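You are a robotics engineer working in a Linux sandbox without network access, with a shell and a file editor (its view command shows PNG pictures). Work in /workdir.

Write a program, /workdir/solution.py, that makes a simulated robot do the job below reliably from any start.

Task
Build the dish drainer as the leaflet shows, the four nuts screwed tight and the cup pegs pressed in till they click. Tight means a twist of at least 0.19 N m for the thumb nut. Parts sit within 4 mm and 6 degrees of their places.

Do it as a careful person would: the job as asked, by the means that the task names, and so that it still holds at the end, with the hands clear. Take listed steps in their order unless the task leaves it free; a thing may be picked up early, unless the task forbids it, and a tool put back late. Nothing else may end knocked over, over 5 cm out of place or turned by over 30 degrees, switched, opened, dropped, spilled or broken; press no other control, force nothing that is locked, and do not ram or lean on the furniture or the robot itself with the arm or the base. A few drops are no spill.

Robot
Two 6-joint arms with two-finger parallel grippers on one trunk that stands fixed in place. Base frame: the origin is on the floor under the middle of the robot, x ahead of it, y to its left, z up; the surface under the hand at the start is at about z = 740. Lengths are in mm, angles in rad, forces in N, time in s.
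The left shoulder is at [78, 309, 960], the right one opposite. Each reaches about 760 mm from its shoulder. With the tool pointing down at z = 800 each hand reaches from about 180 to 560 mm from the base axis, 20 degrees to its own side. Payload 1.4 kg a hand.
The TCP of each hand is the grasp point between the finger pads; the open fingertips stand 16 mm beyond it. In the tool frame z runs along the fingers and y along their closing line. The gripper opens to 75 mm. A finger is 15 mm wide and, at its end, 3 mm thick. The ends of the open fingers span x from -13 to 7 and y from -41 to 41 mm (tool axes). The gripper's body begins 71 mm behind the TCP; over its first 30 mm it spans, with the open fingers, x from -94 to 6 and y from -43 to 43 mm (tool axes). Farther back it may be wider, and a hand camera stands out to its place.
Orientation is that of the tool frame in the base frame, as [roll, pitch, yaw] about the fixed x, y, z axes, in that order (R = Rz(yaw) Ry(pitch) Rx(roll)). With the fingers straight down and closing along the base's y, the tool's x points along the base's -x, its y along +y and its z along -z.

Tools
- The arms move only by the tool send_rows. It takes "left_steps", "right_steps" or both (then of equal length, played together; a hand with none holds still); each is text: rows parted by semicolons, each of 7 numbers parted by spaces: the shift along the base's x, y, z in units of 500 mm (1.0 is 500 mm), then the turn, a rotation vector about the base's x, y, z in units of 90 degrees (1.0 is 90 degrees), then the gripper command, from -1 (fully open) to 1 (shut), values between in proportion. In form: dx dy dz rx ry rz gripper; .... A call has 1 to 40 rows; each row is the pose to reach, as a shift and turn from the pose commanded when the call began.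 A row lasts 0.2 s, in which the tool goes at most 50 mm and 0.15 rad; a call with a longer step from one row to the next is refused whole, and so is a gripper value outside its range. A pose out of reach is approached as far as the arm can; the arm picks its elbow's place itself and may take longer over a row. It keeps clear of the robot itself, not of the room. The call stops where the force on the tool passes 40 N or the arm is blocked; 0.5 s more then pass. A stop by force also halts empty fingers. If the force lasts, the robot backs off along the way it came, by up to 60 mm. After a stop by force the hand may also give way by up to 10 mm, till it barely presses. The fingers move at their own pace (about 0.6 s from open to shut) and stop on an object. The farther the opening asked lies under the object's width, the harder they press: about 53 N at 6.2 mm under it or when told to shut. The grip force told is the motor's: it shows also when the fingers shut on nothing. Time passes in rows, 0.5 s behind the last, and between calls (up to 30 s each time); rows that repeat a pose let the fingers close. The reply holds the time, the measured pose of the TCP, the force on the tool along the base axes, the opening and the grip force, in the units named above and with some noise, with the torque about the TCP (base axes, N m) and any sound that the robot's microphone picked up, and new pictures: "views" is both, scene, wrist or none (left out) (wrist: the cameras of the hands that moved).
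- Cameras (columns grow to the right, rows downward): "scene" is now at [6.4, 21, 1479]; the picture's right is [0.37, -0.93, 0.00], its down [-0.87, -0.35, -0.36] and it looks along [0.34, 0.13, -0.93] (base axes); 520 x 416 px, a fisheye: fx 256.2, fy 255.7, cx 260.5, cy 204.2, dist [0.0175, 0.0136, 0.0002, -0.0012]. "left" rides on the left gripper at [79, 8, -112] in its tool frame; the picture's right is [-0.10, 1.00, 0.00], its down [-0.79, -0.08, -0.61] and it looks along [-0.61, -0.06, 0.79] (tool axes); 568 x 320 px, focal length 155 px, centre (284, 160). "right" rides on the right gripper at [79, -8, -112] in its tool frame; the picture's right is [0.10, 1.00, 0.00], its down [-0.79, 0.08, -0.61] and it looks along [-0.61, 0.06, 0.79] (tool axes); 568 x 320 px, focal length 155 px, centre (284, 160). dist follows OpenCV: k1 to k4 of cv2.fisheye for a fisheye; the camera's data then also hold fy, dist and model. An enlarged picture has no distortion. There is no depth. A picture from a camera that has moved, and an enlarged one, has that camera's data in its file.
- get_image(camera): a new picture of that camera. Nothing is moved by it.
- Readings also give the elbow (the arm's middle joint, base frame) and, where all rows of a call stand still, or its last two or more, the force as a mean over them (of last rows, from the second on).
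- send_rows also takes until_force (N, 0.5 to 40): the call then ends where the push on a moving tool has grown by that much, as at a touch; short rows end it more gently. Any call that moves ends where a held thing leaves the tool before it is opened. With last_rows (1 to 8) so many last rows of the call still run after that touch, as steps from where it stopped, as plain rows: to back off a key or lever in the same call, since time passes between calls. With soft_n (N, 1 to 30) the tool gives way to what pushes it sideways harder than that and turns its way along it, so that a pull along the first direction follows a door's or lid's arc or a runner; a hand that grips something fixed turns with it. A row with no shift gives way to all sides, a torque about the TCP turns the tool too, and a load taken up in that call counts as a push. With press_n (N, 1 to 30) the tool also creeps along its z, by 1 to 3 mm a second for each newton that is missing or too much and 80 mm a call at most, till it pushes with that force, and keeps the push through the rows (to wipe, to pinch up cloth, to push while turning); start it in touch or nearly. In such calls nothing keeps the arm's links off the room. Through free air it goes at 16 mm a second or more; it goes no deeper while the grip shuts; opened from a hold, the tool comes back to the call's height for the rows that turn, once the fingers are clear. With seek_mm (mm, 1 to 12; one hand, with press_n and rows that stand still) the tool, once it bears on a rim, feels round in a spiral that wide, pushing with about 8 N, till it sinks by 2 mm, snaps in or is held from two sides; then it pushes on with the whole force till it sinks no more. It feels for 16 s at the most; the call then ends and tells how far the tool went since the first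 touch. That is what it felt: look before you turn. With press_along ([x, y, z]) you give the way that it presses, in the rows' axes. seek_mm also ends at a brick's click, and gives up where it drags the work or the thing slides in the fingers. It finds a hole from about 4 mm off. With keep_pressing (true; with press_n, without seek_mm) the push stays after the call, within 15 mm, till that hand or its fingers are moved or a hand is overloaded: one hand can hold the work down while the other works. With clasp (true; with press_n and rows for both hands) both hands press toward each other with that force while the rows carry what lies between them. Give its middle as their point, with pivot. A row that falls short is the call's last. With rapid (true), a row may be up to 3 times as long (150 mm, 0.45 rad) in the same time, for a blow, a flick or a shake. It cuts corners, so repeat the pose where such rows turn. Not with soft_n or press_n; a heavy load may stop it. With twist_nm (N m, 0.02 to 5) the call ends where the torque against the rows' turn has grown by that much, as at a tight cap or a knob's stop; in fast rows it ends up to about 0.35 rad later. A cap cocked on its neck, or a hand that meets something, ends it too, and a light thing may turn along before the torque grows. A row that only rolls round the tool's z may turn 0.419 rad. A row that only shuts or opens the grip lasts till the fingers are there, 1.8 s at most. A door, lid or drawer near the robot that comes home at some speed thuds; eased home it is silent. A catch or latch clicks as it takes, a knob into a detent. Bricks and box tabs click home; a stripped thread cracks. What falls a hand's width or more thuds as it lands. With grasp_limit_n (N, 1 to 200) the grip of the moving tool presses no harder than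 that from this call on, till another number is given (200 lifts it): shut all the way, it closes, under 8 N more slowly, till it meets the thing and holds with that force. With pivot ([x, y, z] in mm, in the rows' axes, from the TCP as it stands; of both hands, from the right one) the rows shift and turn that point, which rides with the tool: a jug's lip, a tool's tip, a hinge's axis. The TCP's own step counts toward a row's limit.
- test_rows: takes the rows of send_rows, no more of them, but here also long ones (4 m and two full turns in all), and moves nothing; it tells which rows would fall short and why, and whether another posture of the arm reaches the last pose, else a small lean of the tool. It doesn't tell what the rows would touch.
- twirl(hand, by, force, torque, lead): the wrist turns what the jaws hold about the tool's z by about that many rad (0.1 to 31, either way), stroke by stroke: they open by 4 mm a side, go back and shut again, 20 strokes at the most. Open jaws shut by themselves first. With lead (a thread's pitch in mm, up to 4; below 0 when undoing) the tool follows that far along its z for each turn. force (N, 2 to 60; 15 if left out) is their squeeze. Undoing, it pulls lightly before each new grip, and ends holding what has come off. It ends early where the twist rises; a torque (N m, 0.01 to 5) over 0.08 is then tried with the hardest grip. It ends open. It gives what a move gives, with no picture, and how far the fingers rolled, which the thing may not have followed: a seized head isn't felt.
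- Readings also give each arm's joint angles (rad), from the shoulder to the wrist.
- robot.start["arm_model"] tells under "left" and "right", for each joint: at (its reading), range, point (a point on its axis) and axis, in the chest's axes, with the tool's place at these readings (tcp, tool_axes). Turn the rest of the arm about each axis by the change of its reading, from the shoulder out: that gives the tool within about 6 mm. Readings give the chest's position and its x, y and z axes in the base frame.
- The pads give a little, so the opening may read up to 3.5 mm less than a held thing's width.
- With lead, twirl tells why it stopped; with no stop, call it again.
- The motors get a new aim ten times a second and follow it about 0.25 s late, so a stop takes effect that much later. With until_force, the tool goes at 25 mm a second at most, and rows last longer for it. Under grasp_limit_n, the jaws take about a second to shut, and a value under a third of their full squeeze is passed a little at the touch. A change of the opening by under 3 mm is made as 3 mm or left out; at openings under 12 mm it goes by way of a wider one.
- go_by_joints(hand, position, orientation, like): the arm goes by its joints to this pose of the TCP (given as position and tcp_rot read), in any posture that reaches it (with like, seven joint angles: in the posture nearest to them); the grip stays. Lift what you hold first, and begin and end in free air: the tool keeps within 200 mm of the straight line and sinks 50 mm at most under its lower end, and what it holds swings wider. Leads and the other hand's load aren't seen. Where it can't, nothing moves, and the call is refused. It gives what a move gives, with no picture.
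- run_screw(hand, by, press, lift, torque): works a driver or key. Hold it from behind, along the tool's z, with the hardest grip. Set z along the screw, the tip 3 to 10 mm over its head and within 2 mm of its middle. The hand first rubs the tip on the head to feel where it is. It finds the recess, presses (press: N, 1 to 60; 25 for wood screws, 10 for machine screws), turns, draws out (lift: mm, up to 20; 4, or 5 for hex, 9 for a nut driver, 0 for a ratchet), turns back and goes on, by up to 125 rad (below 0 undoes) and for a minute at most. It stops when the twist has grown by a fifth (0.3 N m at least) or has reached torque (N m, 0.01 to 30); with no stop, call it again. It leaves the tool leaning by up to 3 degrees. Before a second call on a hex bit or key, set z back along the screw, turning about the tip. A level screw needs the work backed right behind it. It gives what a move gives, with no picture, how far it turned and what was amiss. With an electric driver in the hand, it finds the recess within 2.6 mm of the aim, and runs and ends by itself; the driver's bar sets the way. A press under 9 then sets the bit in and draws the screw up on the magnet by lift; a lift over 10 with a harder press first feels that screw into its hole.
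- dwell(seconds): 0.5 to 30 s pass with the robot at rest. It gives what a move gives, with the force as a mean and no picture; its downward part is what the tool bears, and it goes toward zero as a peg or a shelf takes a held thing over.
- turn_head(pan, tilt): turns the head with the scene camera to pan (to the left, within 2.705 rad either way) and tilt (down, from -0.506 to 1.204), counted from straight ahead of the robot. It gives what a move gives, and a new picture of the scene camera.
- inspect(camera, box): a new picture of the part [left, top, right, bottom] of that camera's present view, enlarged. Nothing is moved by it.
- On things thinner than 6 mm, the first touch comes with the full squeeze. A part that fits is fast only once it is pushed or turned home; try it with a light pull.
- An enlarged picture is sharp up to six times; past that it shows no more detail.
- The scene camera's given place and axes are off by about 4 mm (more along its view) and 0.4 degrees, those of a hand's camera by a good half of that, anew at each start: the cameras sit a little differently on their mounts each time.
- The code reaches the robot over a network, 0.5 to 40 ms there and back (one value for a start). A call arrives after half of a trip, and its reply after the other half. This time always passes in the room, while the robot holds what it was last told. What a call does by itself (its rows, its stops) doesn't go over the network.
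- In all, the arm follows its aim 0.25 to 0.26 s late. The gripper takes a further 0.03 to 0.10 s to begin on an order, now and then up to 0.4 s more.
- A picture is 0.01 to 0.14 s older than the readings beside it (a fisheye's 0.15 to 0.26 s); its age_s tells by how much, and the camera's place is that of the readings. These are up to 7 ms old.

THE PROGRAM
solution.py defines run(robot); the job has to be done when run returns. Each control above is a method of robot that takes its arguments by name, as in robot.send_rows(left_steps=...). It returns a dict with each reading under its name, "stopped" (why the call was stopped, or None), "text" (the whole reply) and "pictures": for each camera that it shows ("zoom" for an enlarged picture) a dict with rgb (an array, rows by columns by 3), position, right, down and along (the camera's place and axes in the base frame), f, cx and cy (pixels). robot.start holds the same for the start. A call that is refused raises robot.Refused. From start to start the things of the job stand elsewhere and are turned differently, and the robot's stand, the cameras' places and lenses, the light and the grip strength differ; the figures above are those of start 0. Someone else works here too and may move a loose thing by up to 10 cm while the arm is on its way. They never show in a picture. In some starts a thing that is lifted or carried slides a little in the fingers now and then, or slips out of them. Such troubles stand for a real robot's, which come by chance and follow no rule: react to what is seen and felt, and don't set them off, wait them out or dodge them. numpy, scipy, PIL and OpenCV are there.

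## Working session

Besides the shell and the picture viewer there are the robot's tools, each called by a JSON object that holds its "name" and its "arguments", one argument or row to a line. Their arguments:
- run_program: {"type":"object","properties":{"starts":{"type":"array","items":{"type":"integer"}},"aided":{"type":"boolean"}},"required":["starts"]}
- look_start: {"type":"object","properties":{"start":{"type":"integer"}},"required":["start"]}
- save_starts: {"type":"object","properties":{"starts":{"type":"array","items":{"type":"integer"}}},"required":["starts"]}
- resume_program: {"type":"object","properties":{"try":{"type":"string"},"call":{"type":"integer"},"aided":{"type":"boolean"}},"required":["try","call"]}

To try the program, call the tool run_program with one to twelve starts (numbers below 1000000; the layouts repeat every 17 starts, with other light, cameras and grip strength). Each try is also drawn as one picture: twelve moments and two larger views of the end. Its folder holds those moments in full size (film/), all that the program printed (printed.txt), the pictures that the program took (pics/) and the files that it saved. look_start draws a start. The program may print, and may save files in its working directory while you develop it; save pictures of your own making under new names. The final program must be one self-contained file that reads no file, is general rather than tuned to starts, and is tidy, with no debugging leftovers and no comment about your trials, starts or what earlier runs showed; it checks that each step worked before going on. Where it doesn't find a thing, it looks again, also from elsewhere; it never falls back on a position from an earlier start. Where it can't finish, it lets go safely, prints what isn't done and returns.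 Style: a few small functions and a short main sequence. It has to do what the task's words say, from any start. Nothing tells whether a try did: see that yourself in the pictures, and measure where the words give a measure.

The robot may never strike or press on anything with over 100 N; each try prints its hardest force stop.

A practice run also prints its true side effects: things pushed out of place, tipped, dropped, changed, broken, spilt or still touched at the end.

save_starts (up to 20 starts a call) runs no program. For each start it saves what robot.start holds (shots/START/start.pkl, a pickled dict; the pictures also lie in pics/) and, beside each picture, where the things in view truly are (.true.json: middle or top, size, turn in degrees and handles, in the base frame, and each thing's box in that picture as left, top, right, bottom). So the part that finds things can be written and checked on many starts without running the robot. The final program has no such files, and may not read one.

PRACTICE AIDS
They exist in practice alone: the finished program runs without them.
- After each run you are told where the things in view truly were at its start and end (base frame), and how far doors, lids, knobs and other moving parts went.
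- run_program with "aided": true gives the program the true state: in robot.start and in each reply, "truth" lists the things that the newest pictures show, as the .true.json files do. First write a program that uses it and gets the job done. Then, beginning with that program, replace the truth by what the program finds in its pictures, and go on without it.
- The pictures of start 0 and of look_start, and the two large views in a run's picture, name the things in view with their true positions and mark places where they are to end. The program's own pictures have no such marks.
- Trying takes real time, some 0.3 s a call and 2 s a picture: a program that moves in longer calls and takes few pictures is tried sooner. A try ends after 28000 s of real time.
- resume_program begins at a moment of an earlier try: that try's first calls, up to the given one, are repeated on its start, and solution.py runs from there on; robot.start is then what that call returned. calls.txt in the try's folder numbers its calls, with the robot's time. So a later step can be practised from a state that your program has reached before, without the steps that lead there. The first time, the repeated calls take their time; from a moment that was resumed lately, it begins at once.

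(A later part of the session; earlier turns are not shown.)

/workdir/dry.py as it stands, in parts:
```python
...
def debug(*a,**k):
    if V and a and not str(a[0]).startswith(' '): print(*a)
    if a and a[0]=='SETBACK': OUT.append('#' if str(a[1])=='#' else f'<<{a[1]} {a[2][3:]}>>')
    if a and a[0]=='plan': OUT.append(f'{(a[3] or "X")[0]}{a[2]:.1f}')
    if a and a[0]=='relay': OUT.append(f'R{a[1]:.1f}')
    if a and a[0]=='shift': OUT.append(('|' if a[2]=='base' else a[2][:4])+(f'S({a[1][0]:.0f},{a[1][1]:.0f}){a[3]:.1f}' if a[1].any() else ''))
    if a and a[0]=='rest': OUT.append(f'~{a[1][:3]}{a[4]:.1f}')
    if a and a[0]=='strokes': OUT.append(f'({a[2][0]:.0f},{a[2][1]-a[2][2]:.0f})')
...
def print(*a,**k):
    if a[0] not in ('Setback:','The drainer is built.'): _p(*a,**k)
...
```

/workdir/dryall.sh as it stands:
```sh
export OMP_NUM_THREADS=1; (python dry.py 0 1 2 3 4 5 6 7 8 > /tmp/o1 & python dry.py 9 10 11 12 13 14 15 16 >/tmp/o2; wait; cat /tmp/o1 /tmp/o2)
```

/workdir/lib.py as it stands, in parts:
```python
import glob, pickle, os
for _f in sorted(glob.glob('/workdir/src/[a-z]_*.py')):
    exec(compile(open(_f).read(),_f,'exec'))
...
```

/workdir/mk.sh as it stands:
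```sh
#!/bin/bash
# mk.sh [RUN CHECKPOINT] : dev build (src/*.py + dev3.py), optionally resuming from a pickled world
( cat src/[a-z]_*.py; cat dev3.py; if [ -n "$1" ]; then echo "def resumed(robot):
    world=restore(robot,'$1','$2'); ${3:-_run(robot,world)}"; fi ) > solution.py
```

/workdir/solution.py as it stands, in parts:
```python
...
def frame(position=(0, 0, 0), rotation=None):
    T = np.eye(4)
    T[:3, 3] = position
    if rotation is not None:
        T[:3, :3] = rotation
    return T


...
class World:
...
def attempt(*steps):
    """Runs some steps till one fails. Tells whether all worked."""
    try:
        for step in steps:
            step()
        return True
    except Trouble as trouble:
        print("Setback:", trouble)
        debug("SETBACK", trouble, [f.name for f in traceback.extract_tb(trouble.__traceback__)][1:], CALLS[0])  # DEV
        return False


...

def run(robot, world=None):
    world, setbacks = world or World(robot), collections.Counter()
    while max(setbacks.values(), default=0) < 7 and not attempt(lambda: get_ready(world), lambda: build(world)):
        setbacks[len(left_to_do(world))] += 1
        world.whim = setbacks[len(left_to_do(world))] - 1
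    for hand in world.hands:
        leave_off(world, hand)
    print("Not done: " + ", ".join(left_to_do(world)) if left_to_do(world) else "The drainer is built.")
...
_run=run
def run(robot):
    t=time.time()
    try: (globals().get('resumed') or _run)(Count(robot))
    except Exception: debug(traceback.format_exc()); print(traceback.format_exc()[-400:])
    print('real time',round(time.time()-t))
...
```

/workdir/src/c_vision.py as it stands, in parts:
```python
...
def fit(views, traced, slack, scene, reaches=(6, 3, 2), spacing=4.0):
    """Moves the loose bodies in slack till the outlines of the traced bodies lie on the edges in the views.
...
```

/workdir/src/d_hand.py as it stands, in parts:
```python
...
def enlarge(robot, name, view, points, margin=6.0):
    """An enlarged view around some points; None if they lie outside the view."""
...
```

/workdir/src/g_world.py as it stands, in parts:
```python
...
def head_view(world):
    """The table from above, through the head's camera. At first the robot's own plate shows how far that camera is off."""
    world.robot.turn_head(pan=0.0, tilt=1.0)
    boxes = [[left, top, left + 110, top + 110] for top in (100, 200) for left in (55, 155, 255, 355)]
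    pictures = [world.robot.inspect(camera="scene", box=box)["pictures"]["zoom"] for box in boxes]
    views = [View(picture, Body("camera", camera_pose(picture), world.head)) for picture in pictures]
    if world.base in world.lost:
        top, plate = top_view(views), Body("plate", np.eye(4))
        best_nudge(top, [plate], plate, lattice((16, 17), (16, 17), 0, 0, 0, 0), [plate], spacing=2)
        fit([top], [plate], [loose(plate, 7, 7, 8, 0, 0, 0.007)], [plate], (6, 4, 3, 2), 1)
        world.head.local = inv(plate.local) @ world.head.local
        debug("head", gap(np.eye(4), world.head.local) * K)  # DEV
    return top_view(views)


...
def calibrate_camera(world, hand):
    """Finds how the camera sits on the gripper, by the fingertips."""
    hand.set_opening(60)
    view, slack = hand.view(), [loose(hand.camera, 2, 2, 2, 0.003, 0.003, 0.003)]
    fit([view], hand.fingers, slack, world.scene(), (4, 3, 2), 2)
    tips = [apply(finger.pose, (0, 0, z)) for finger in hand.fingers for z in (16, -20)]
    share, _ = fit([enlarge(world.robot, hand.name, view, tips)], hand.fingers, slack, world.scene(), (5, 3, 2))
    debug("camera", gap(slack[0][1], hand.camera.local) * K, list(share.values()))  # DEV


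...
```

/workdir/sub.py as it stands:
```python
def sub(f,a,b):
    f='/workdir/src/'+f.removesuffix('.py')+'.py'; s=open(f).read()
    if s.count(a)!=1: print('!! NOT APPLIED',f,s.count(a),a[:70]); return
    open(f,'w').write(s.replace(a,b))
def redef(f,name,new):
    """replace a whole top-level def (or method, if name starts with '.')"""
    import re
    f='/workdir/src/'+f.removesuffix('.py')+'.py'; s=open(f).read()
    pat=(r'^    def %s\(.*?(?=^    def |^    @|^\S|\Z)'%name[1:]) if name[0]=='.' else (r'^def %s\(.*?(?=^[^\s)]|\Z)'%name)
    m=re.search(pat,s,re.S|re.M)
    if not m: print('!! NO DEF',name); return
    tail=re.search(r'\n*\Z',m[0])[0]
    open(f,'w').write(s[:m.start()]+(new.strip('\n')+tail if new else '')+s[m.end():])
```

```bash
cd /workdir; sed -i "8s/{a\[2\]:.1f}/{a[2]}/" dry.py
python - <<'E'
exec(open('sub.py').read())
sub('i_main','''    except Trouble as trouble:
        print("Setback:", trouble)
''','''    except Exception as trouble:
        print("Setback:", trouble)
        if not isinstance(trouble, Trouble): debug(traceback.format_exc())  # DEV
''')
E
cat > final.py <<'E'
"""final.py : src/*.py without the development lines -> solution.py (and final_solution.py)"""
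import glob,re,ast
text=''.join(open(f).read() for f in sorted(glob.glob('src/[a-z]_*.py')))
text=''.join(l for l in text.splitlines(True) if not l.rstrip().endswith('# DEV'))
text=text.replace('def run(robot, world=None):','def run(robot):').replace('world or World(robot)','World(robot)')
text=open('header.txt').read()+text
text=re.sub(r'\n+(# ------)',r'\n\n\n\1',text).rstrip()+'\n'
ast.parse(text)
for f in ('solution.py','final_solution.py'): open(f,'w').write(text)
E
cat > header.txt <<'E'
"""Builds the dish drainer: rails, thumb nuts, tall hoops, low hoops, cup pegs, cutlery pot, divider.

The parts are found by matching their shapes to pictures: roughly from the head, exactly from the hands.
Each part is watched into its place, felt home and looked at again; after a setback the table is surveyed anew.
Lengths are in mm and angles in rad; poses are 4 x 4 matrices in the robot's base frame.
"""
E
python final.py; python -m pyflakes solution.py 2>&1 | head; python - <<'E'
import ast,re,collections
t=open('/workdir/solution.py').read(); tree=ast.parse(t)
names=collections.Counter(re.findall(r'[A-Za-z_]\w*',t))
for n in ast.walk(tree):
    if isinstance(n,(ast.FunctionDef,ast.ClassDef)) and names[n.name]<2: print('unused',n.name)
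    if isinstance(n,ast.FunctionDef):
        st={x.id for x in ast.walk(n) if isinstance(x,ast.Name) and isinstance(x.ctx,ast.Store)}|{a.arg for a in n.args.args}
        ld={x.id for x in ast.walk(n) if isinstance(x,ast.Name) and isinstance(x.ctx,ast.Load)}
        if st-ld-{'_','self'}: print(n.name,'unused locals',st-ld-{'_'})
for n in tree.body:
    if isinstance(n,ast.Assign):
        for x in ast.walk(n.targets[0]):
            if isinstance(x,ast.Name) and names[x.id]<2: print('unused const',x.id)
print(len(t.splitlines()), max(map(len,t.splitlines())), sum(len(l)>140 for l in t.splitlines()))
E
(bash dryall.sh > dryall.out 2>&1 &); sed -n '61,$p' src/c_vision.py
```

```text
python3.13: No module named pyflakes
calibrate_camera unused locals {'share'}
2112 148 2

    def at_height(self, pixels, z):
        d, o = self.rays(pixels), self.camera.place
        return o + d * (z - o[2]) / d[..., 2:]

    def holds(self, pixels, margin=2):
        return ((pixels > margin) & (pixels < self.size - 1 - margin)).all(-1)

    def sample(self, pixels):
        p = pixels.astype(np.float32)
        return cv2.remap(self.smooth, p[..., 0], p[..., 1], cv2.INTER_LINEAR, borderMode=cv2.BORDER_REPLICATE)


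def cast(bodies, origin, rays):
    """Distance and paint of the first thing that each ray meets."""
    depth, paint = np.full(len(rays), 1e5), np.full(len(rays), PAINT["table"])
    for body in bodies:
        T = inv(body.pose)
        o, d = apply(T, origin), rays @ T[:3, :3].T
        for solid in body.solids:
            v = solid.centre - o
            near = np.nonzero(v @ v - (d @ v) ** 2 < solid.radius ** 2)[0]
            if not len(near):
                continue
            rate = d[near] @ solid.planes[:, :3].T + 1e-12
            t = -(solid.planes[:, :3] @ o + solid.planes[:, 3]) / rate
            enter, leave = np.where(rate < 0, t, -1e9).max(1), np.where(rate > 0, t, 1e9).min(1)
            hit = (enter < leave) & (enter > 0) & (enter < depth[near])
            depth[near[hit]], paint[near[hit]] = enter[hit], solid.paint
    return depth, paint


def outline(body, view, spacing):
    """Points along the outlines of a body's solids, about spacing pixels apart, with the way the outline runs."""
    T = body.pose
    eye = apply(inv(T), view.camera.place)
    ends, paints = [np.zeros((0, 2, 3))], []
    for solid in body.solids:
        if solid.traced:
            front = (solid.planes[:, :3] @ eye + solid.planes[:, 3] > 0)[solid.faces]
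            e = solid.ends[front[:, 0] != front[:, 1]]
            wrong_way = np.cross(e[:, 1] - e[:, 0], e[:, 0] - eye) @ (solid.centre - eye) > 0
            e[wrong_way] = e[wrong_way, ::-1]
            ends.append(e)
            paints += [solid.paint] * len(e)
    ends = np.concatenate(ends)
    run = ends[:, 1] - ends[:, 0]
    length = np.cumsum(np.r_[0, norm(run) * view.f / norm(ends.mean(1) - eye) / spacing])
    marks = np.arange(0.5, length[-1])
    i = np.searchsorted(length, marks) - 1
    points = ends[i, 0] + run[i] * ((marks - length[i]) / np.diff(length)[i])[:, None]
    return apply(T, points), unit(run[i]) @ T[:3, :3].T, np.array(paints, int)[i]


class Edges:
    """The stretches of a body's outline that a view should show, and the change of colour across each."""

    def __init__(self, body, view, scene, spacing=4.0):
        self.body, self.view = body, view
        points, run, paint = outline(body, view, spacing)
        pixels, depth = view.project(points)
        keep = (depth > 20) & view.holds(pixels)
        points, run, paint, pixels = points[keep], run[keep], paint[keep], pixels[keep]
        across = unit(view.project(points + 0.2 * run)[0] - pixels)[:, ::-1] * (1, -1)
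        eye = view.camera.place
        depth, seen = cast(scene, eye, view.rays(np.vstack([pixels + k * across for k in (-0.5, 0.5, 2.5)])))
        depth, seen, distance = depth.reshape(3, -1), seen.reshape(3, -1), norm(points - eye)
        keep = ((seen[0] == paint) & (seen[1] != paint) & (seen[1] == seen[2]) & (depth[0] > distance - 12)
                & (depth[1] > distance - 2.5 * distance / view.f - 1))
        change = PAINT_TINT[seen[1]] - PAINT_TINT[paint]
        keep &= norm(change) > 0.3
        self.points, self.across, self.change = apply(inv(body.pose), points[keep]), across[keep], change[keep]
        self.per_mm = view.f / distance[keep]

    def pixels(self):
        return self.view.project(apply(self.body.pose, self.points))[0]

    def responses(self, reach):
        """How well the picture shows the expected change of colour, at offsets across the outline."""
        offsets = np.arange(-reach - 2, reach + 2.5)
        self.start = self.pixels()
        self.colours = self.view.sample(self.start[:, None] + offsets[:, None] * self.across[:, None])
        tints = tint(self.colours)
        step = tints[:, 2:] - tints[:, :-2]
        along = np.einsum("nkc,nc->nk", step, unit(self.change))
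        return along * np.clip(along / (norm(step) + 1e-3), 0, 1) / norm(self.change)[:, None]

    def match(self, reach):
        """Finds the picture's edge near each point, to a fraction of a pixel."""
        if not len(self.points):
            self.found, self.good = np.zeros((0, 2)), np.zeros(0, bool)
            return
        response = self.responses(reach)
        inner, rows = response[:, 1:-1], np.arange(len(response))
        peak = (inner >= response[:, :-2]) & (inner >= response[:, 2:])
        score = np.where(peak, np.minimum(inner, 0.5), 0) / (1 + (np.arange(-reach, reach + 1) / (reach + 1)) ** 2)
        k = score.argmax(1)
        near = self.colours[rows[:, None], k[:, None] + np.arange(5)]
        rise = np.maximum(np.einsum("nkc,nc->nk", np.diff(near, axis=1), unit(near[:, 4] - near[:, 0])), 0) ** 2
        offset = k - reach + rise @ np.arange(-1.5, 2) / (rise.sum(1) + 1e-6)
        self.found, self.good = self.start + offset[:, None] * self.across, score[rows, k] > 0.1

    def misses(self):
        return ((self.found - self.pixels()) * self.across).sum(1)

    def slopes(self, body):
        """How the points move across the outline, in pixels, when a body is nudged."""
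        sign = self.body.rides_on(body) - self.view.camera.rides_on(body)
        if not sign:
            return np.zeros((len(self.points), 6))
        world, C, B = apply(self.body.pose, self.points), self.view.camera.pose, body.pose
        p = apply(inv(C), world)
        push = np.c_[self.across, -(self.across * p[:, :2]).sum(1) / p[:, 2]] * (self.view.f / p[:, 2:])
        push = sign * push @ C[:3, :3].T @ B[:3, :3]
        return np.c_[push, np.cross(apply(inv(B), world), push)]


def best_nudge(view, traced, body, steps, scene, blur=1.5, spacing=4.0):
    """Moves a body by that one of the steps which lays the outlines best on the view's edges.
    An outline counts the more, the farther the steps move it."""
    edges = [Edges(b, view, scene, spacing) for b in traced]
    points = np.vstack([apply(e.body.pose, e.points) for e in edges])
    across, change = np.vstack([e.across for e in edges]), np.vstack([e.change for e in edges])
    if len(points) < 6:
        return
    tints = cv2.GaussianBlur(tint(view.rgb), (0, 0), blur)
    slope = np.concatenate(np.gradient(tints, axis=(1, 0)), axis=2) * 2.5 * blur
    moves = np.tile(np.eye(4), (len(steps), 1, 1))
    moves[:, :3, :3], moves[:, :3, 3] = rot(steps[:, 3:]), steps[:, :3]
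    moves = body.pose @ moves @ inv(body.pose)
    to_camera = inv(view.camera.pose) @ (np.linalg.inv(moves) if view.camera.rides_on(body) else moves)
    p = points @ to_camera[:, :3, :3].transpose(0, 2, 1) + to_camera[:, None, :3, 3]
    pixels = view.centre + view.f * p[..., :2] / np.maximum(p[..., 2:], 1)
    u, v = np.moveaxis(np.clip(pixels.round(), 0, view.size - 1).astype(int), -1, 0)
    want = (across[:, :, None] * change[:, None] / norm(change)[:, None, None] ** 2).reshape(-1, 6)
    travel = np.ptp((pixels * across).sum(-1), axis=0)
    weight = np.minimum(travel, 0.6 * np.percentile(travel, 97)) ** 2
    score = (np.clip(np.einsum("snk,nk->sn", slope[v, u], want), -0.2, 0.6) * view.holds(pixels)) @ weight
    score *= 1 - 0.04 * norm(steps / (abs(steps).max(0) + 1e-9))
    body.local = nudged(body.local, steps[score.argmax()])


def lattice(*spans):
    """Steps on a grid: for each of the six numbers (reach, count), or 0."""
    return np.array(list(itertools.product(*[np.linspace(-s[0], s[0], s[1]) if s else [0.0] for s in spans])))


SNUG = np.array([0.3, 0.3, 0.3, 1e-3, 1e-3, 1e-3])


def loose(body, *spreads):
    """Says how far (mm and rad, in its own axes) a body may lie from where it is now believed to be."""
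    return body, body.local, np.ravel(spreads)


def fit(views, traced, slack, scene, reaches=(6, 3, 2), spacing=4.0):
    """Moves the loose bodies in slack till the outlines of the traced bodies lie on the edges in the views.
    Each outline may also be a little too wide or narrow. Returns the share of each that was found,
    and how firmly the pictures fix the first loose body."""
    free, believed, spreads = zip(*slack)
    stiffness = 1 / np.maximum(np.concatenate([*spreads, [0.25] * len(traced)]), 1e-6) ** 2
    for reach in reaches:
        edges = [Edges(body, view, scene, spacing) for view in views for body in traced]
        spans = [round(reach * np.sqrt(max(e.per_mm.sum() / (len(e.points) + 1), 1))) for e in edges]
        for e, span in zip(edges, spans):
            e.match(span)
        spans = np.repeat(spans, [len(e.points) for e in edges])
        good = np.concatenate([e.good for e in edges])
        rough = np.concatenate([0.5 + 0.15 * e.per_mm for e in edges])
        for width in np.maximum(spans * np.array([[0.6], [0.4], [0.25], [0.15]]), rough):
            miss = np.concatenate([e.misses() for e in edges])
            J = np.vstack([np.column_stack([e.slopes(b) for b in free] + [e.per_mm * (e.body is b) for b in traced])
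                           for e in edges])
            weighted = J.T * (good * 0.12 / rough ** 2 / (1 + (miss / width) ** 2) ** 2)
            pull = np.concatenate([gap(body.local, T) for body, T in zip(free, believed)] + [np.zeros(len(traced))])
            step = np.linalg.solve(weighted @ J + np.diag(stiffness), weighted @ miss + stiffness * pull)
            for body, part in zip(free, step[:-len(traced)].reshape(-1, 6)):
                body.local = nudged(body.local, part)
    share = {}
    for body in traced:
        hits = np.concatenate([e.good & (abs(e.misses()) < 1 + 0.5 * e.per_mm) for e in edges if e.body is body])
        share[body] = hits.sum() / max(len(hits), 8)
    return share, (weighted @ J)[:6, :6]


def support(view, body, pose, scene):
    """The share of a body's outline that a view shows, if the body is taken to be at about that pose."""
    trial = Body(body.kind, pose)
    return fit([view], [trial], [loose(trial, SNUG)], [trial if b is body else b for b in scene], (2,), 2)[0][trial]
```

```bash
cd /workdir; sed -n '1,/^def tumbled_poses/p' src/e_survey.py
```

```text
# ---------------------------------------------------------------- finding things on the table

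CELL, MAP_CORNER, MAP_SIZE = 2.0, np.array([1000.0, 750.0]), (450, 750)
MAP = np.dstack([*(MAP_CORNER[:, None, None] - CELL * np.indices(MAP_SIZE)), np.full(MAP_SIZE, TABLE_Z)])


def blur(image, mm):
    return cv2.GaussianBlur(image.astype(np.float32), (0, 0), mm / CELL)


def top_view(views, table=(abs(MAP[..., :2] - (520, 0)) < (190, 450)).all(-1)):
    """Views from one eye, merged into one that looks straight down and evenly lit. Its pixels are the map's cells."""
    rgb, best = np.zeros(MAP.shape, np.float32), np.zeros(MAP_SIZE)
    for view in views:
        pixels, depth = view.project(MAP)
        inside = np.minimum(pixels, view.size - 1 - pixels).min(-1) * (depth > 0)
        better = inside > best
        rgb[better], best[better] = view.sample(pixels)[better], inside[better]
    tints = tint(rgb)
    tints -= np.median(tints[(best > 0) & table], axis=0)
    plain = (norm(tints[..., 1:]) < 0.2) & (tints[..., 0] > -0.6) & (best > 0)
    tints -= blur(tints * plain[..., None], 60) / (blur(plain, 60)[..., None] + 0.02)
    tints[best == 0] = 0
    rgb = np.exp((tints + PAINT_TINT[PAINT["table"]]) @ np.linalg.inv(TINT).T) - 12
    eye = views[0].camera.place
    cy, cx = (MAP_CORNER - eye[:2]) / CELL + 0.5
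    camera = Body("camera", frame(eye, [[0, -1, 0], [-1, 0, 0], [0, 0, -1]]))
    return View({"rgb": rgb.clip(0, 255).astype(np.uint8), "f": (eye[2] - TABLE_Z) / CELL, "cx": cx, "cy": cy}, camera)


def paint_masks(top):
    bright, warm, green = np.moveaxis(tint(top.rgb) - PAINT_TINT[PAINT["table"]], -1, 0)
    grey = (abs(warm + 0.15) < 0.3) & (abs(green) < 0.25)
    ridge, dent = [cv2.morphologyEx(bright, kind, np.ones((9, 9), np.uint8)) for kind in (cv2.MORPH_TOPHAT, cv2.MORPH_BLACKHAT)]
    masks = {"teal": (warm < -0.8) & (green > 0.4), "wood": warm > 0.3,
             "tray": (warm < -0.3) & (green < 0.3) & (bright < -0.2), "black": grey & (bright < -0.7),
             "white": grey & (ridge > 0.1) & (bright > -0.1), "shade": grey & (bright < -0.1),
             "pit": (bright < -0.7) & (dent > 0.15), "table": (abs(warm) < 0.2) & (abs(green) < 0.2) & (bright > -0.7)}
    return {PAINT[name]: mask for name, mask in {**masks, "chalk": masks["white"]}.items()}


def cells_of(points):
    cells = np.clip((MAP_CORNER - points[..., :2]) / CELL + 0.5, 0, np.array(MAP_SIZE) - 1).astype(int)
    return cells[..., 0], cells[..., 1]


def fill(image, pixels, value):
    cv2.fillConvexPoly(image, cv2.convexHull((pixels.clip(-3000, 3000) * 16).astype(np.int32)), value, shift=4)


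def distance_to(mask):
    return cv2.distanceTransform((~mask).astype(np.uint8), cv2.DIST_L2, 5).clip(0, 1e4) * CELL


def covered(top, bodies, paints=PAINT.values()):
    """The pixels behind some bodies, or behind their pieces of some paints."""
    mask = np.zeros(MAP_SIZE, np.uint8)
    for body in bodies:
        for solid in body.solids:
            pixels, depth = top.project(apply(body.pose, solid.corners))
            if depth.min() > 1 and solid.paint in paints:
                fill(mask, pixels, 1)
    return mask > 0


def extent(bodies):
    return np.vstack([apply(body.pose, solid.corners) for body in bodies for solid in body.solids])


def probes(family, paints):
    """Groups of points of one paint that the bodies show from above; last, points of the table around them."""
    points = extent(family)
    x, y = np.linspace(points.min(0) - 14, points.max(0) + 14, 90).T[:2]
    eye = np.array([x.mean(), y.mean(), 20000])
    rays = unit(corners(x, y, [TABLE_Z]) - eye)
    depth, paint = cast(family, eye, rays)
    hits = eye + rays * np.minimum(depth, eye[2] - TABLE_Z)[:, None]
    clear = ndimage.distance_transform_edt((depth > 9e4).reshape(90, 90), (x[1] - x[0], y[1] - y[0])).ravel()
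    wanted = (clear == 0) | (abs(clear - 12) < 4)
    groups = [(p, hits[wanted & (paint == p) & ((hits[:, 2] > TABLE_Z + 60) == high)]) for p in paints for high in (True, False)]
    return [(p, np.random.default_rng(0).permutation(points)[:32]) for p, points in groups if len(points)]


def paint_score(top, masks, groups, turn, shifts):
    """How well the probes lie on pixels of their paints, once turned and then shifted in each of some ways."""
    eye, shares = top.camera.place, []
    for paint, points in groups:
        points = points @ turn.T - eye
        cells = cells_of(eye[:2] + (shifts[:, None, :2] + points[:, :2]) * (TABLE_Z - eye[2]) / points[:, 2:])
        shares.append(masks[paint][cells].mean(1))
    return np.mean(shares[:-1], 0) * (0.4 + 0.6 * shares[-1])


def likely_moves(top, masks, groups, count):
    """The moves over the table that lay the probes best on their paints."""
    paint, points = groups[0]
    anchor, middle = points[norm(points - points.mean(0)).argmin()], groups[-1][1].mean(0)
    places = top.at_height(np.random.default_rng(0).permutation(np.argwhere(masks[paint] == 1))[:2500, ::-1], anchor[2])
    turns = [rz(yaw) for yaw in np.radians(np.arange(0, 360, 5))]
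    score = np.array([paint_score(top, masks, groups, R, places - R @ anchor) for R in turns])
    middles, moves = np.array([places + R @ (middle - anchor) for R in turns]), []
    score[(np.minimum(*[norm(middles - shoulder(hand)) for hand in SIDE]) > 850) | (abs(middles[..., 1]) > 660)] = 0
    while len(moves) < count and score.max(initial=0) > 0.3:
        i, j = np.unravel_index(score.argmax(), score.shape)
        moves.append(frame(places[j] - turns[i] @ anchor, turns[i]))
        score[norm(middles - middles[i, j]) < 20] = 0
    return moves


def sliding(body, mm, rad):
    """The slack of a body that stands on the table, or that has fallen."""
    if body.fallen:
        return loose(body, [mm] * 3, [rad] * 3)
    return loose(body, mm, mm, 0, 0, 0, rad * (body.kind not in ROUND))


def find(top, body, family, known, anywhere):
    """Looks for a body, with all that rides on it, where the known bodies leave room: anywhere, or only where
    it was. Returns how well it fits."""
    hidden = distance_to(covered(top, known)) < 3
    masks = {paint: np.where(hidden, 0.6, mask) for paint, mask in paint_masks(top).items()}
    trials, scene = [(0.0, body.local)], known + family
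    start = body.local = on_table(0, 0) if anywhere else body.local
    groups = probes(family, masks)
    yaws = {"base": (0, 180), "divider": (0, 36, 72, 108, 144)}.get(body.kind, (0,))
    for move, yaw in itertools.product(likely_moves(top, masks, groups, 6), yaws) if anywhere else [(np.eye(4), 0)]:
        body.local = move @ start @ frame(rotation=rz(np.radians(yaw)))
        turn = 0 if body.kind in ROUND else (0.06, 7)
        best_nudge(top, family, body, lattice((12, 9), (12, 9), 0, 0, 0, turn), scene, spacing=3)
        share, _ = fit([top], family, [sliding(body, 8, 0.3)], scene, (3, 2, 2), 2)
        done = body.local @ inv(start)
        score = paint_score(top, masks, groups, done[:3, :3], done[None, :3, 3])[0]
        trials.append((score * np.mean(list(share.values())), body.local))
    quality, body.local = max(trials, key=lambda trial: trial[0])
    return quality


def unexplained(top, known):
    """The pixels that show neither bare table nor a known body."""
    masks, bright = paint_masks(top), tint(top.rgb)[..., 0]
    busy = (abs(bright - blur(bright, 4)) > 0.1) | masks[PAINT["wood"]] | masks[PAINT["teal"]]
    return busy & (distance_to(covered(top, known)) > 14)


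def clutter_heights(top, busy):
    """How high something unknown may stand on each cell. The largest such thing ahead is the leaflet, which leans back."""
    solid = distance_to(distance_to(busy) > 45) > 45
    solid, wall = distance_to(distance_to(~solid) > 14) < 16, MAP[..., 0] > 900
    blobs = ndimage.label(solid & ~wall)[0]
    leaflet = blobs == 1 + np.bincount(blobs[abs(MAP[..., 1]) < 300], minlength=2)[1:].argmax()
    heights, standing = np.full(MAP_SIZE, TABLE_Z, np.float32), solid | wall
    for height in range(10, 290, 10):
        heights[standing] = TABLE_Z + height + 10
        standing &= (solid | wall)[cells_of(top.at_height(top.project(MAP + height * UP)[0], TABLE_Z))]
        standing &= ~leaflet | (CELL * np.cumsum(leaflet[::-1], 0)[::-1] > 0.42 * height)
    return heights


def evidence(top, paint, known):
    """How much each pixel speaks for something of a paint that is not among the known bodies."""
    bright, warm, green = np.moveaxis(tint(top.rgb) - PAINT_TINT[PAINT["table"]], -1, 0)
    pale = np.clip(-warm / 0.07 - 0.3, 0, 1) * (warm > -0.35) * (abs(green) < 0.2) * (bright > -0.8)
    thin = np.maximum(*[cv2.morphologyEx(bright, kind, np.ones((6, 6), np.uint8)) for kind in (cv2.MORPH_TOPHAT, cv2.MORPH_BLACKHAT)])
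    mask = {**paint_masks(top), PAINT["white"]: pale, PAINT["chalk"]: pale, PAINT["steel"]: thin > 0.15}[paint]
    return mask * np.where(distance_to(covered(top, known, [paint, PAINT["robot"]])) < 6, 0.4, 1)


def pose_rating(tops, part, known):
    """A function that tells for many poses of a part's main piece how well its outline runs round its paint in some views
    from above, and a hoop's wire along something thin."""
    main, ways = part.solids[0], lathe(0, 0, [(1, 0)], 12)[:, :2]
    tips = main.corners[np.unique((main.corners @ lattice(*[(1, 3)] * 3).T).argmax(0))] - main.centre
    wire = skin(part.kind)[skin(part.kind)[:, 2] < main.corners[:, 2].min() - 5][::4] - main.centre
    maps = [[evidence(top, paint, known) for paint in (main.paint, PAINT["steel"])] for top in tops]

    def on_map(top, poses, points):
        rays = carried(poses, points) - top.camera.place
        return top.camera.place[:2] + rays[..., :2] * (TABLE_Z - top.camera.place[2]) / np.minimum(rays[..., 2:], -1)

    def rate(poses, mm):
        score = np.minimum(carried(poses, np.vstack([tips, wire]))[..., 2].min(1) - TABLE_Z + 3, 0) / 50
        for top, (paint, steel) in zip(tops, maps):
            points, paint = on_map(top, poses, tips), blur(paint, mm)
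            ring = np.take_along_axis(points, (points @ ways.T).argmax(1)[..., None], 1)
            run = np.roll(ring, -1, 1) - ring
            out = unit(run)[..., ::-1] * (1, -1) * (3 + mm / 2)
            step = sum(paint[cells_of(ring + u * run - out)] - paint[cells_of(ring + u * run + out)] for u in (0.17, 0.5, 0.83))
            score += np.average(step, 1, norm(run) + 1e-6) / 3 / len(tops)
            score += 0.6 * blur(steel, mm)[cells_of(on_map(top, poses, wire))].sum(1) / max(len(wire), 1) / len(tops)
        return score - norm(poses[:, :2, 3] - part.place[:2]) / 2500

    return rate


def tumbled_poses(tops, part, known, count):
```

```bash
cd /workdir; python - <<'E'
exec(open('sub.py').read())
sub('g_world','    share, _ = fit([enlarge(world.robot, hand.name, view, tips)]','    fit([enlarge(world.robot, hand.name, view, tips)]')
sub('g_world',' * K, list(share.values()))  # DEV',' * K)  # DEV')
E
sleep 400; cut -c1-230 dryall.out
```

```text
(no output)
```

```bash
cd /workdir; sleep 60; cat /tmp/o1 /tmp/o2 | cut -c1-230; pgrep -f dry.py | wc -l
```

```text
0 37s 1029s ~nut0.4 ~nut0.8 |S(-140,-20)1.6 l0.3 l0.1 | l0.0 (0,156) r0.0 (0,156) r0.5 (10,156) r1.5 (0,120) | r0.1 r0.0 r0.0 | r2.6 r0.0 r0.0 | l0.0 l0.0 l0.0 | r0.0 | r0.9
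1 42s 1017s ~nut0.6 ~nut0.5 |S(-160,0)0.9 l0.4 l0.1 | l0.0 (0,156) r0.0 (0,156) r0.0 (0,132) r1.5 (10,156) | r0.1 r0.0 r0.3 | r2.6 r0.0 r0.0 | l0.0 l0.0 l0.0 | r0.7 | r0.0
2 47s 997s ~nut0.3 ~nut0.5 |S(-160,-50)0.1 l0.4 l0.3 | r0.0 (0,96) l0.0 (10,156) l0.0 (0,156) r0.2 (0,120) | r1.7 r2.3 Xinf R1.7 hoopS(-62,2)0.0 r0.6 hoopS(38,-2)0.0 | r2.7 r0.1 r0.0 | l0.0 l0.2 l0.7 | r0.0 | r0.0
3 51s 963s ~nut0.6 |S(-110,20)0.2 l0.6 l1.6 | r0.0 (0,156) r0.0 (0,156) r0.4 (20,96) r0.8 (35,96) | Xinf R2.0 hoopS(-33,3)0.0 r1.8 Xinf R3.2 ~div0.3 hoopS(-62,6)0.0 r0.7 Xinf R1.2 hoopS(-62,6)0.0 r0.2 hoopS(133,-15)0.0 | r2.6 r0.0
4 48s 1004s ~nut0.4 ~nut0.7 ~nut0.8 |S(-190,-10)0.0 l0.0 l0.0 | r0.0 (0,144) l0.0 (0,156) l0.0 (0,156) l0.0 (0,144) | r1.5 r1.0 r1.0 | r2.7 r0.1 r0.0 | l0.0 l0.0 l0.0 | r0.0 | r0.0
5 45s 983s ~nut1.0 |S(-150,-40)0.0 l0.1 l1.0 | l0.0 (0,156) l0.0 (0,156) l0.3 (0,120) l0.7 (0,108) | r1.0 r1.2 Xinf R1.5 hoopS(-62,-0)0.0 r0.5 hoopS(38,0)0.0 | r2.7 r0.0 r0.0 | l0.0 l0.0 l0.1 | r0.0 | r0.0
6 51s 1017s ~nut0.5 ~nut0.9 ~nut0.9 |S(-150,-10)0.0 l0.0 l0.0 | l0.0 (0,156) l0.0 (0,156) l0.0 (0,156) l0.2 (0,156) | r0.0 r0.0 r0.0 | r0.1 r0.0 r2.6 | l0.7 l0.3 l0.0 | r1.4 | r1.1
7 46s 977s ~nut0.6 ~nut0.5 |S(-80,-10)0.0 l0.5 l0.1 | l0.0 (10,156) l0.0 (0,156) r0.0 (0,96) r0.0 (0,120) | r0.4 r0.1 r0.1 | r2.6 r0.0 r0.0 | l0.0 l0.0 l0.0 | r0.0 | r0.0
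8 48s 1062s ~pot0.6 ~nut0.9 |S(-140,-20)0.7 l0.0 l0.0 | r0.0 (0,120) r0.0 (0,144) l0.0 (0,156) l0.0 (0,156) | r2.9 r2.5 r4.0 R1.5 hoopS(-33,1)0.0 r1.3 | r2.8 r0.1 r0.0 | l0.0 l0.2 l0.7 | l0.0 | r0.0
9 38s 985s |S(-30,-20)inf l0.0 l0.0 | r0.0 (0,156) l0.0 (0,156) r0.2 (0,156) l3.1 (0,156) | l1.5 r1.6 r0.6 | r2.8 r0.1 r0.0 | l0.0 l0.0 l0.0 | r0.0 | r0.0
10 44s 999s ~nut0.6 ~nut0.8 |S(-140,-10)0.0 l0.4 l0.1 | l0.0 (10,156) r0.0 (0,144) l0.0 (0,156) r1.1 (0,132) | r1.0 r0.6 r0.9 | r2.7 r0.1 r0.0 | l0.0 l0.0 l0.0 | r3.1 | r0.0
11 52s 1061s ~nut0.3 ~nut0.3 |S(-130,10)0.0 l0.1 l0.0 | r0.0 (0,156) r0.0 (0,156) r0.0 (0,156) l0.0 (0,156) | Xinf R0.7 hoopS(-23,24)0.0 r0.5 Xinf R2.6 ~div0.8 hoopS(-62,0)0.0 r0.1 r1.4 hoopS(65,-11)0.0 | r2.6 r0.0 r0.0 | l0.0 l0.
12 50s 1048s ~nut0.3 ~nut1.0 ~nut0.7 |S(-140,10)0.4 l0.2 l0.0 | r0.0 (0,156) l0.0 (0,156) r0.2 (0,132) l0.6 (0,144) | r0.2 r0.1 r0.1 | r2.6 r0.0 r0.0 | l0.0 l0.0 l0.3 | r0.0 | r0.0
13 42s 949s |S(-110,10)1.0 l0.0 l0.0 | l0.0 (0,156) r0.0 (0,156) r0.2 (0,156) r1.2 (0,156) | r1.8 r1.0 r0.9 | r2.7 r0.0 r0.0 | l0.0 l0.0 l0.0 | r0.4 | r0.0
14 53s 1052s ~nut2.0 ~nut2.6 ~nut3.5 |S(-140,20)0.1 l1.2 l0.3 | l0.0 (0,156) l0.2 (10,156) l1.0 (0,156) l5.1 (10,144) | r1.0 r1.7 Xinf R1.6 hoopS(-62,3)0.0 r0.6 hoopS(38,-3)0.0 | r3.0 r0.1 r0.1 | l0.0 l0.0 l0.0 | r1.5 | Xinf R11.5
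15 54s 991s ~nut0.5 ~nut0.5 |S(-110,30)0.1 l0.3 l0.0 | r0.0 (0,156) r0.0 (0,156) l0.7 (35,108) l1.1 (28,72) | r2.0 r1.7 Xinf R1.5 hoopS(-62,0)0.0 r0.5 hoopS(38,-0)0.0 | r2.7 r0.0 r0.0 | l0.4 l0.0 l0.5 | r1.2 | r0.8
16 52s 1054s ~div0.5 ~nut0.4 |S(-110,20)0.7 l0.1 l0.0 | r0.0 (0,156) l0.0 (0,156) r0.9 (0,156) Xinf R2.7 hoopS(62,-2)0.0 r1.7 (0,156) hoopS(-38,2)0.0 | r0.3 r0.1 r0.1 | r2.6 r0.0 r0.0 | l0.0 l0.0 l0.0 | r0.0 | l0.3
0
```

```bash
cd /workdir; grep -c FAIL /tmp/o1 /tmp/o2; grep -o "<<[^>]*>>" /tmp/o1 /tmp/o2 | head; ./mk.sh; python -c "import ast;ast.parse(open('solution.py').read());print('ok')"; rm -rf bak_065; cp -r src bak_065
```

```text
/tmp/o1:0
/tmp/o2:0
ok
```

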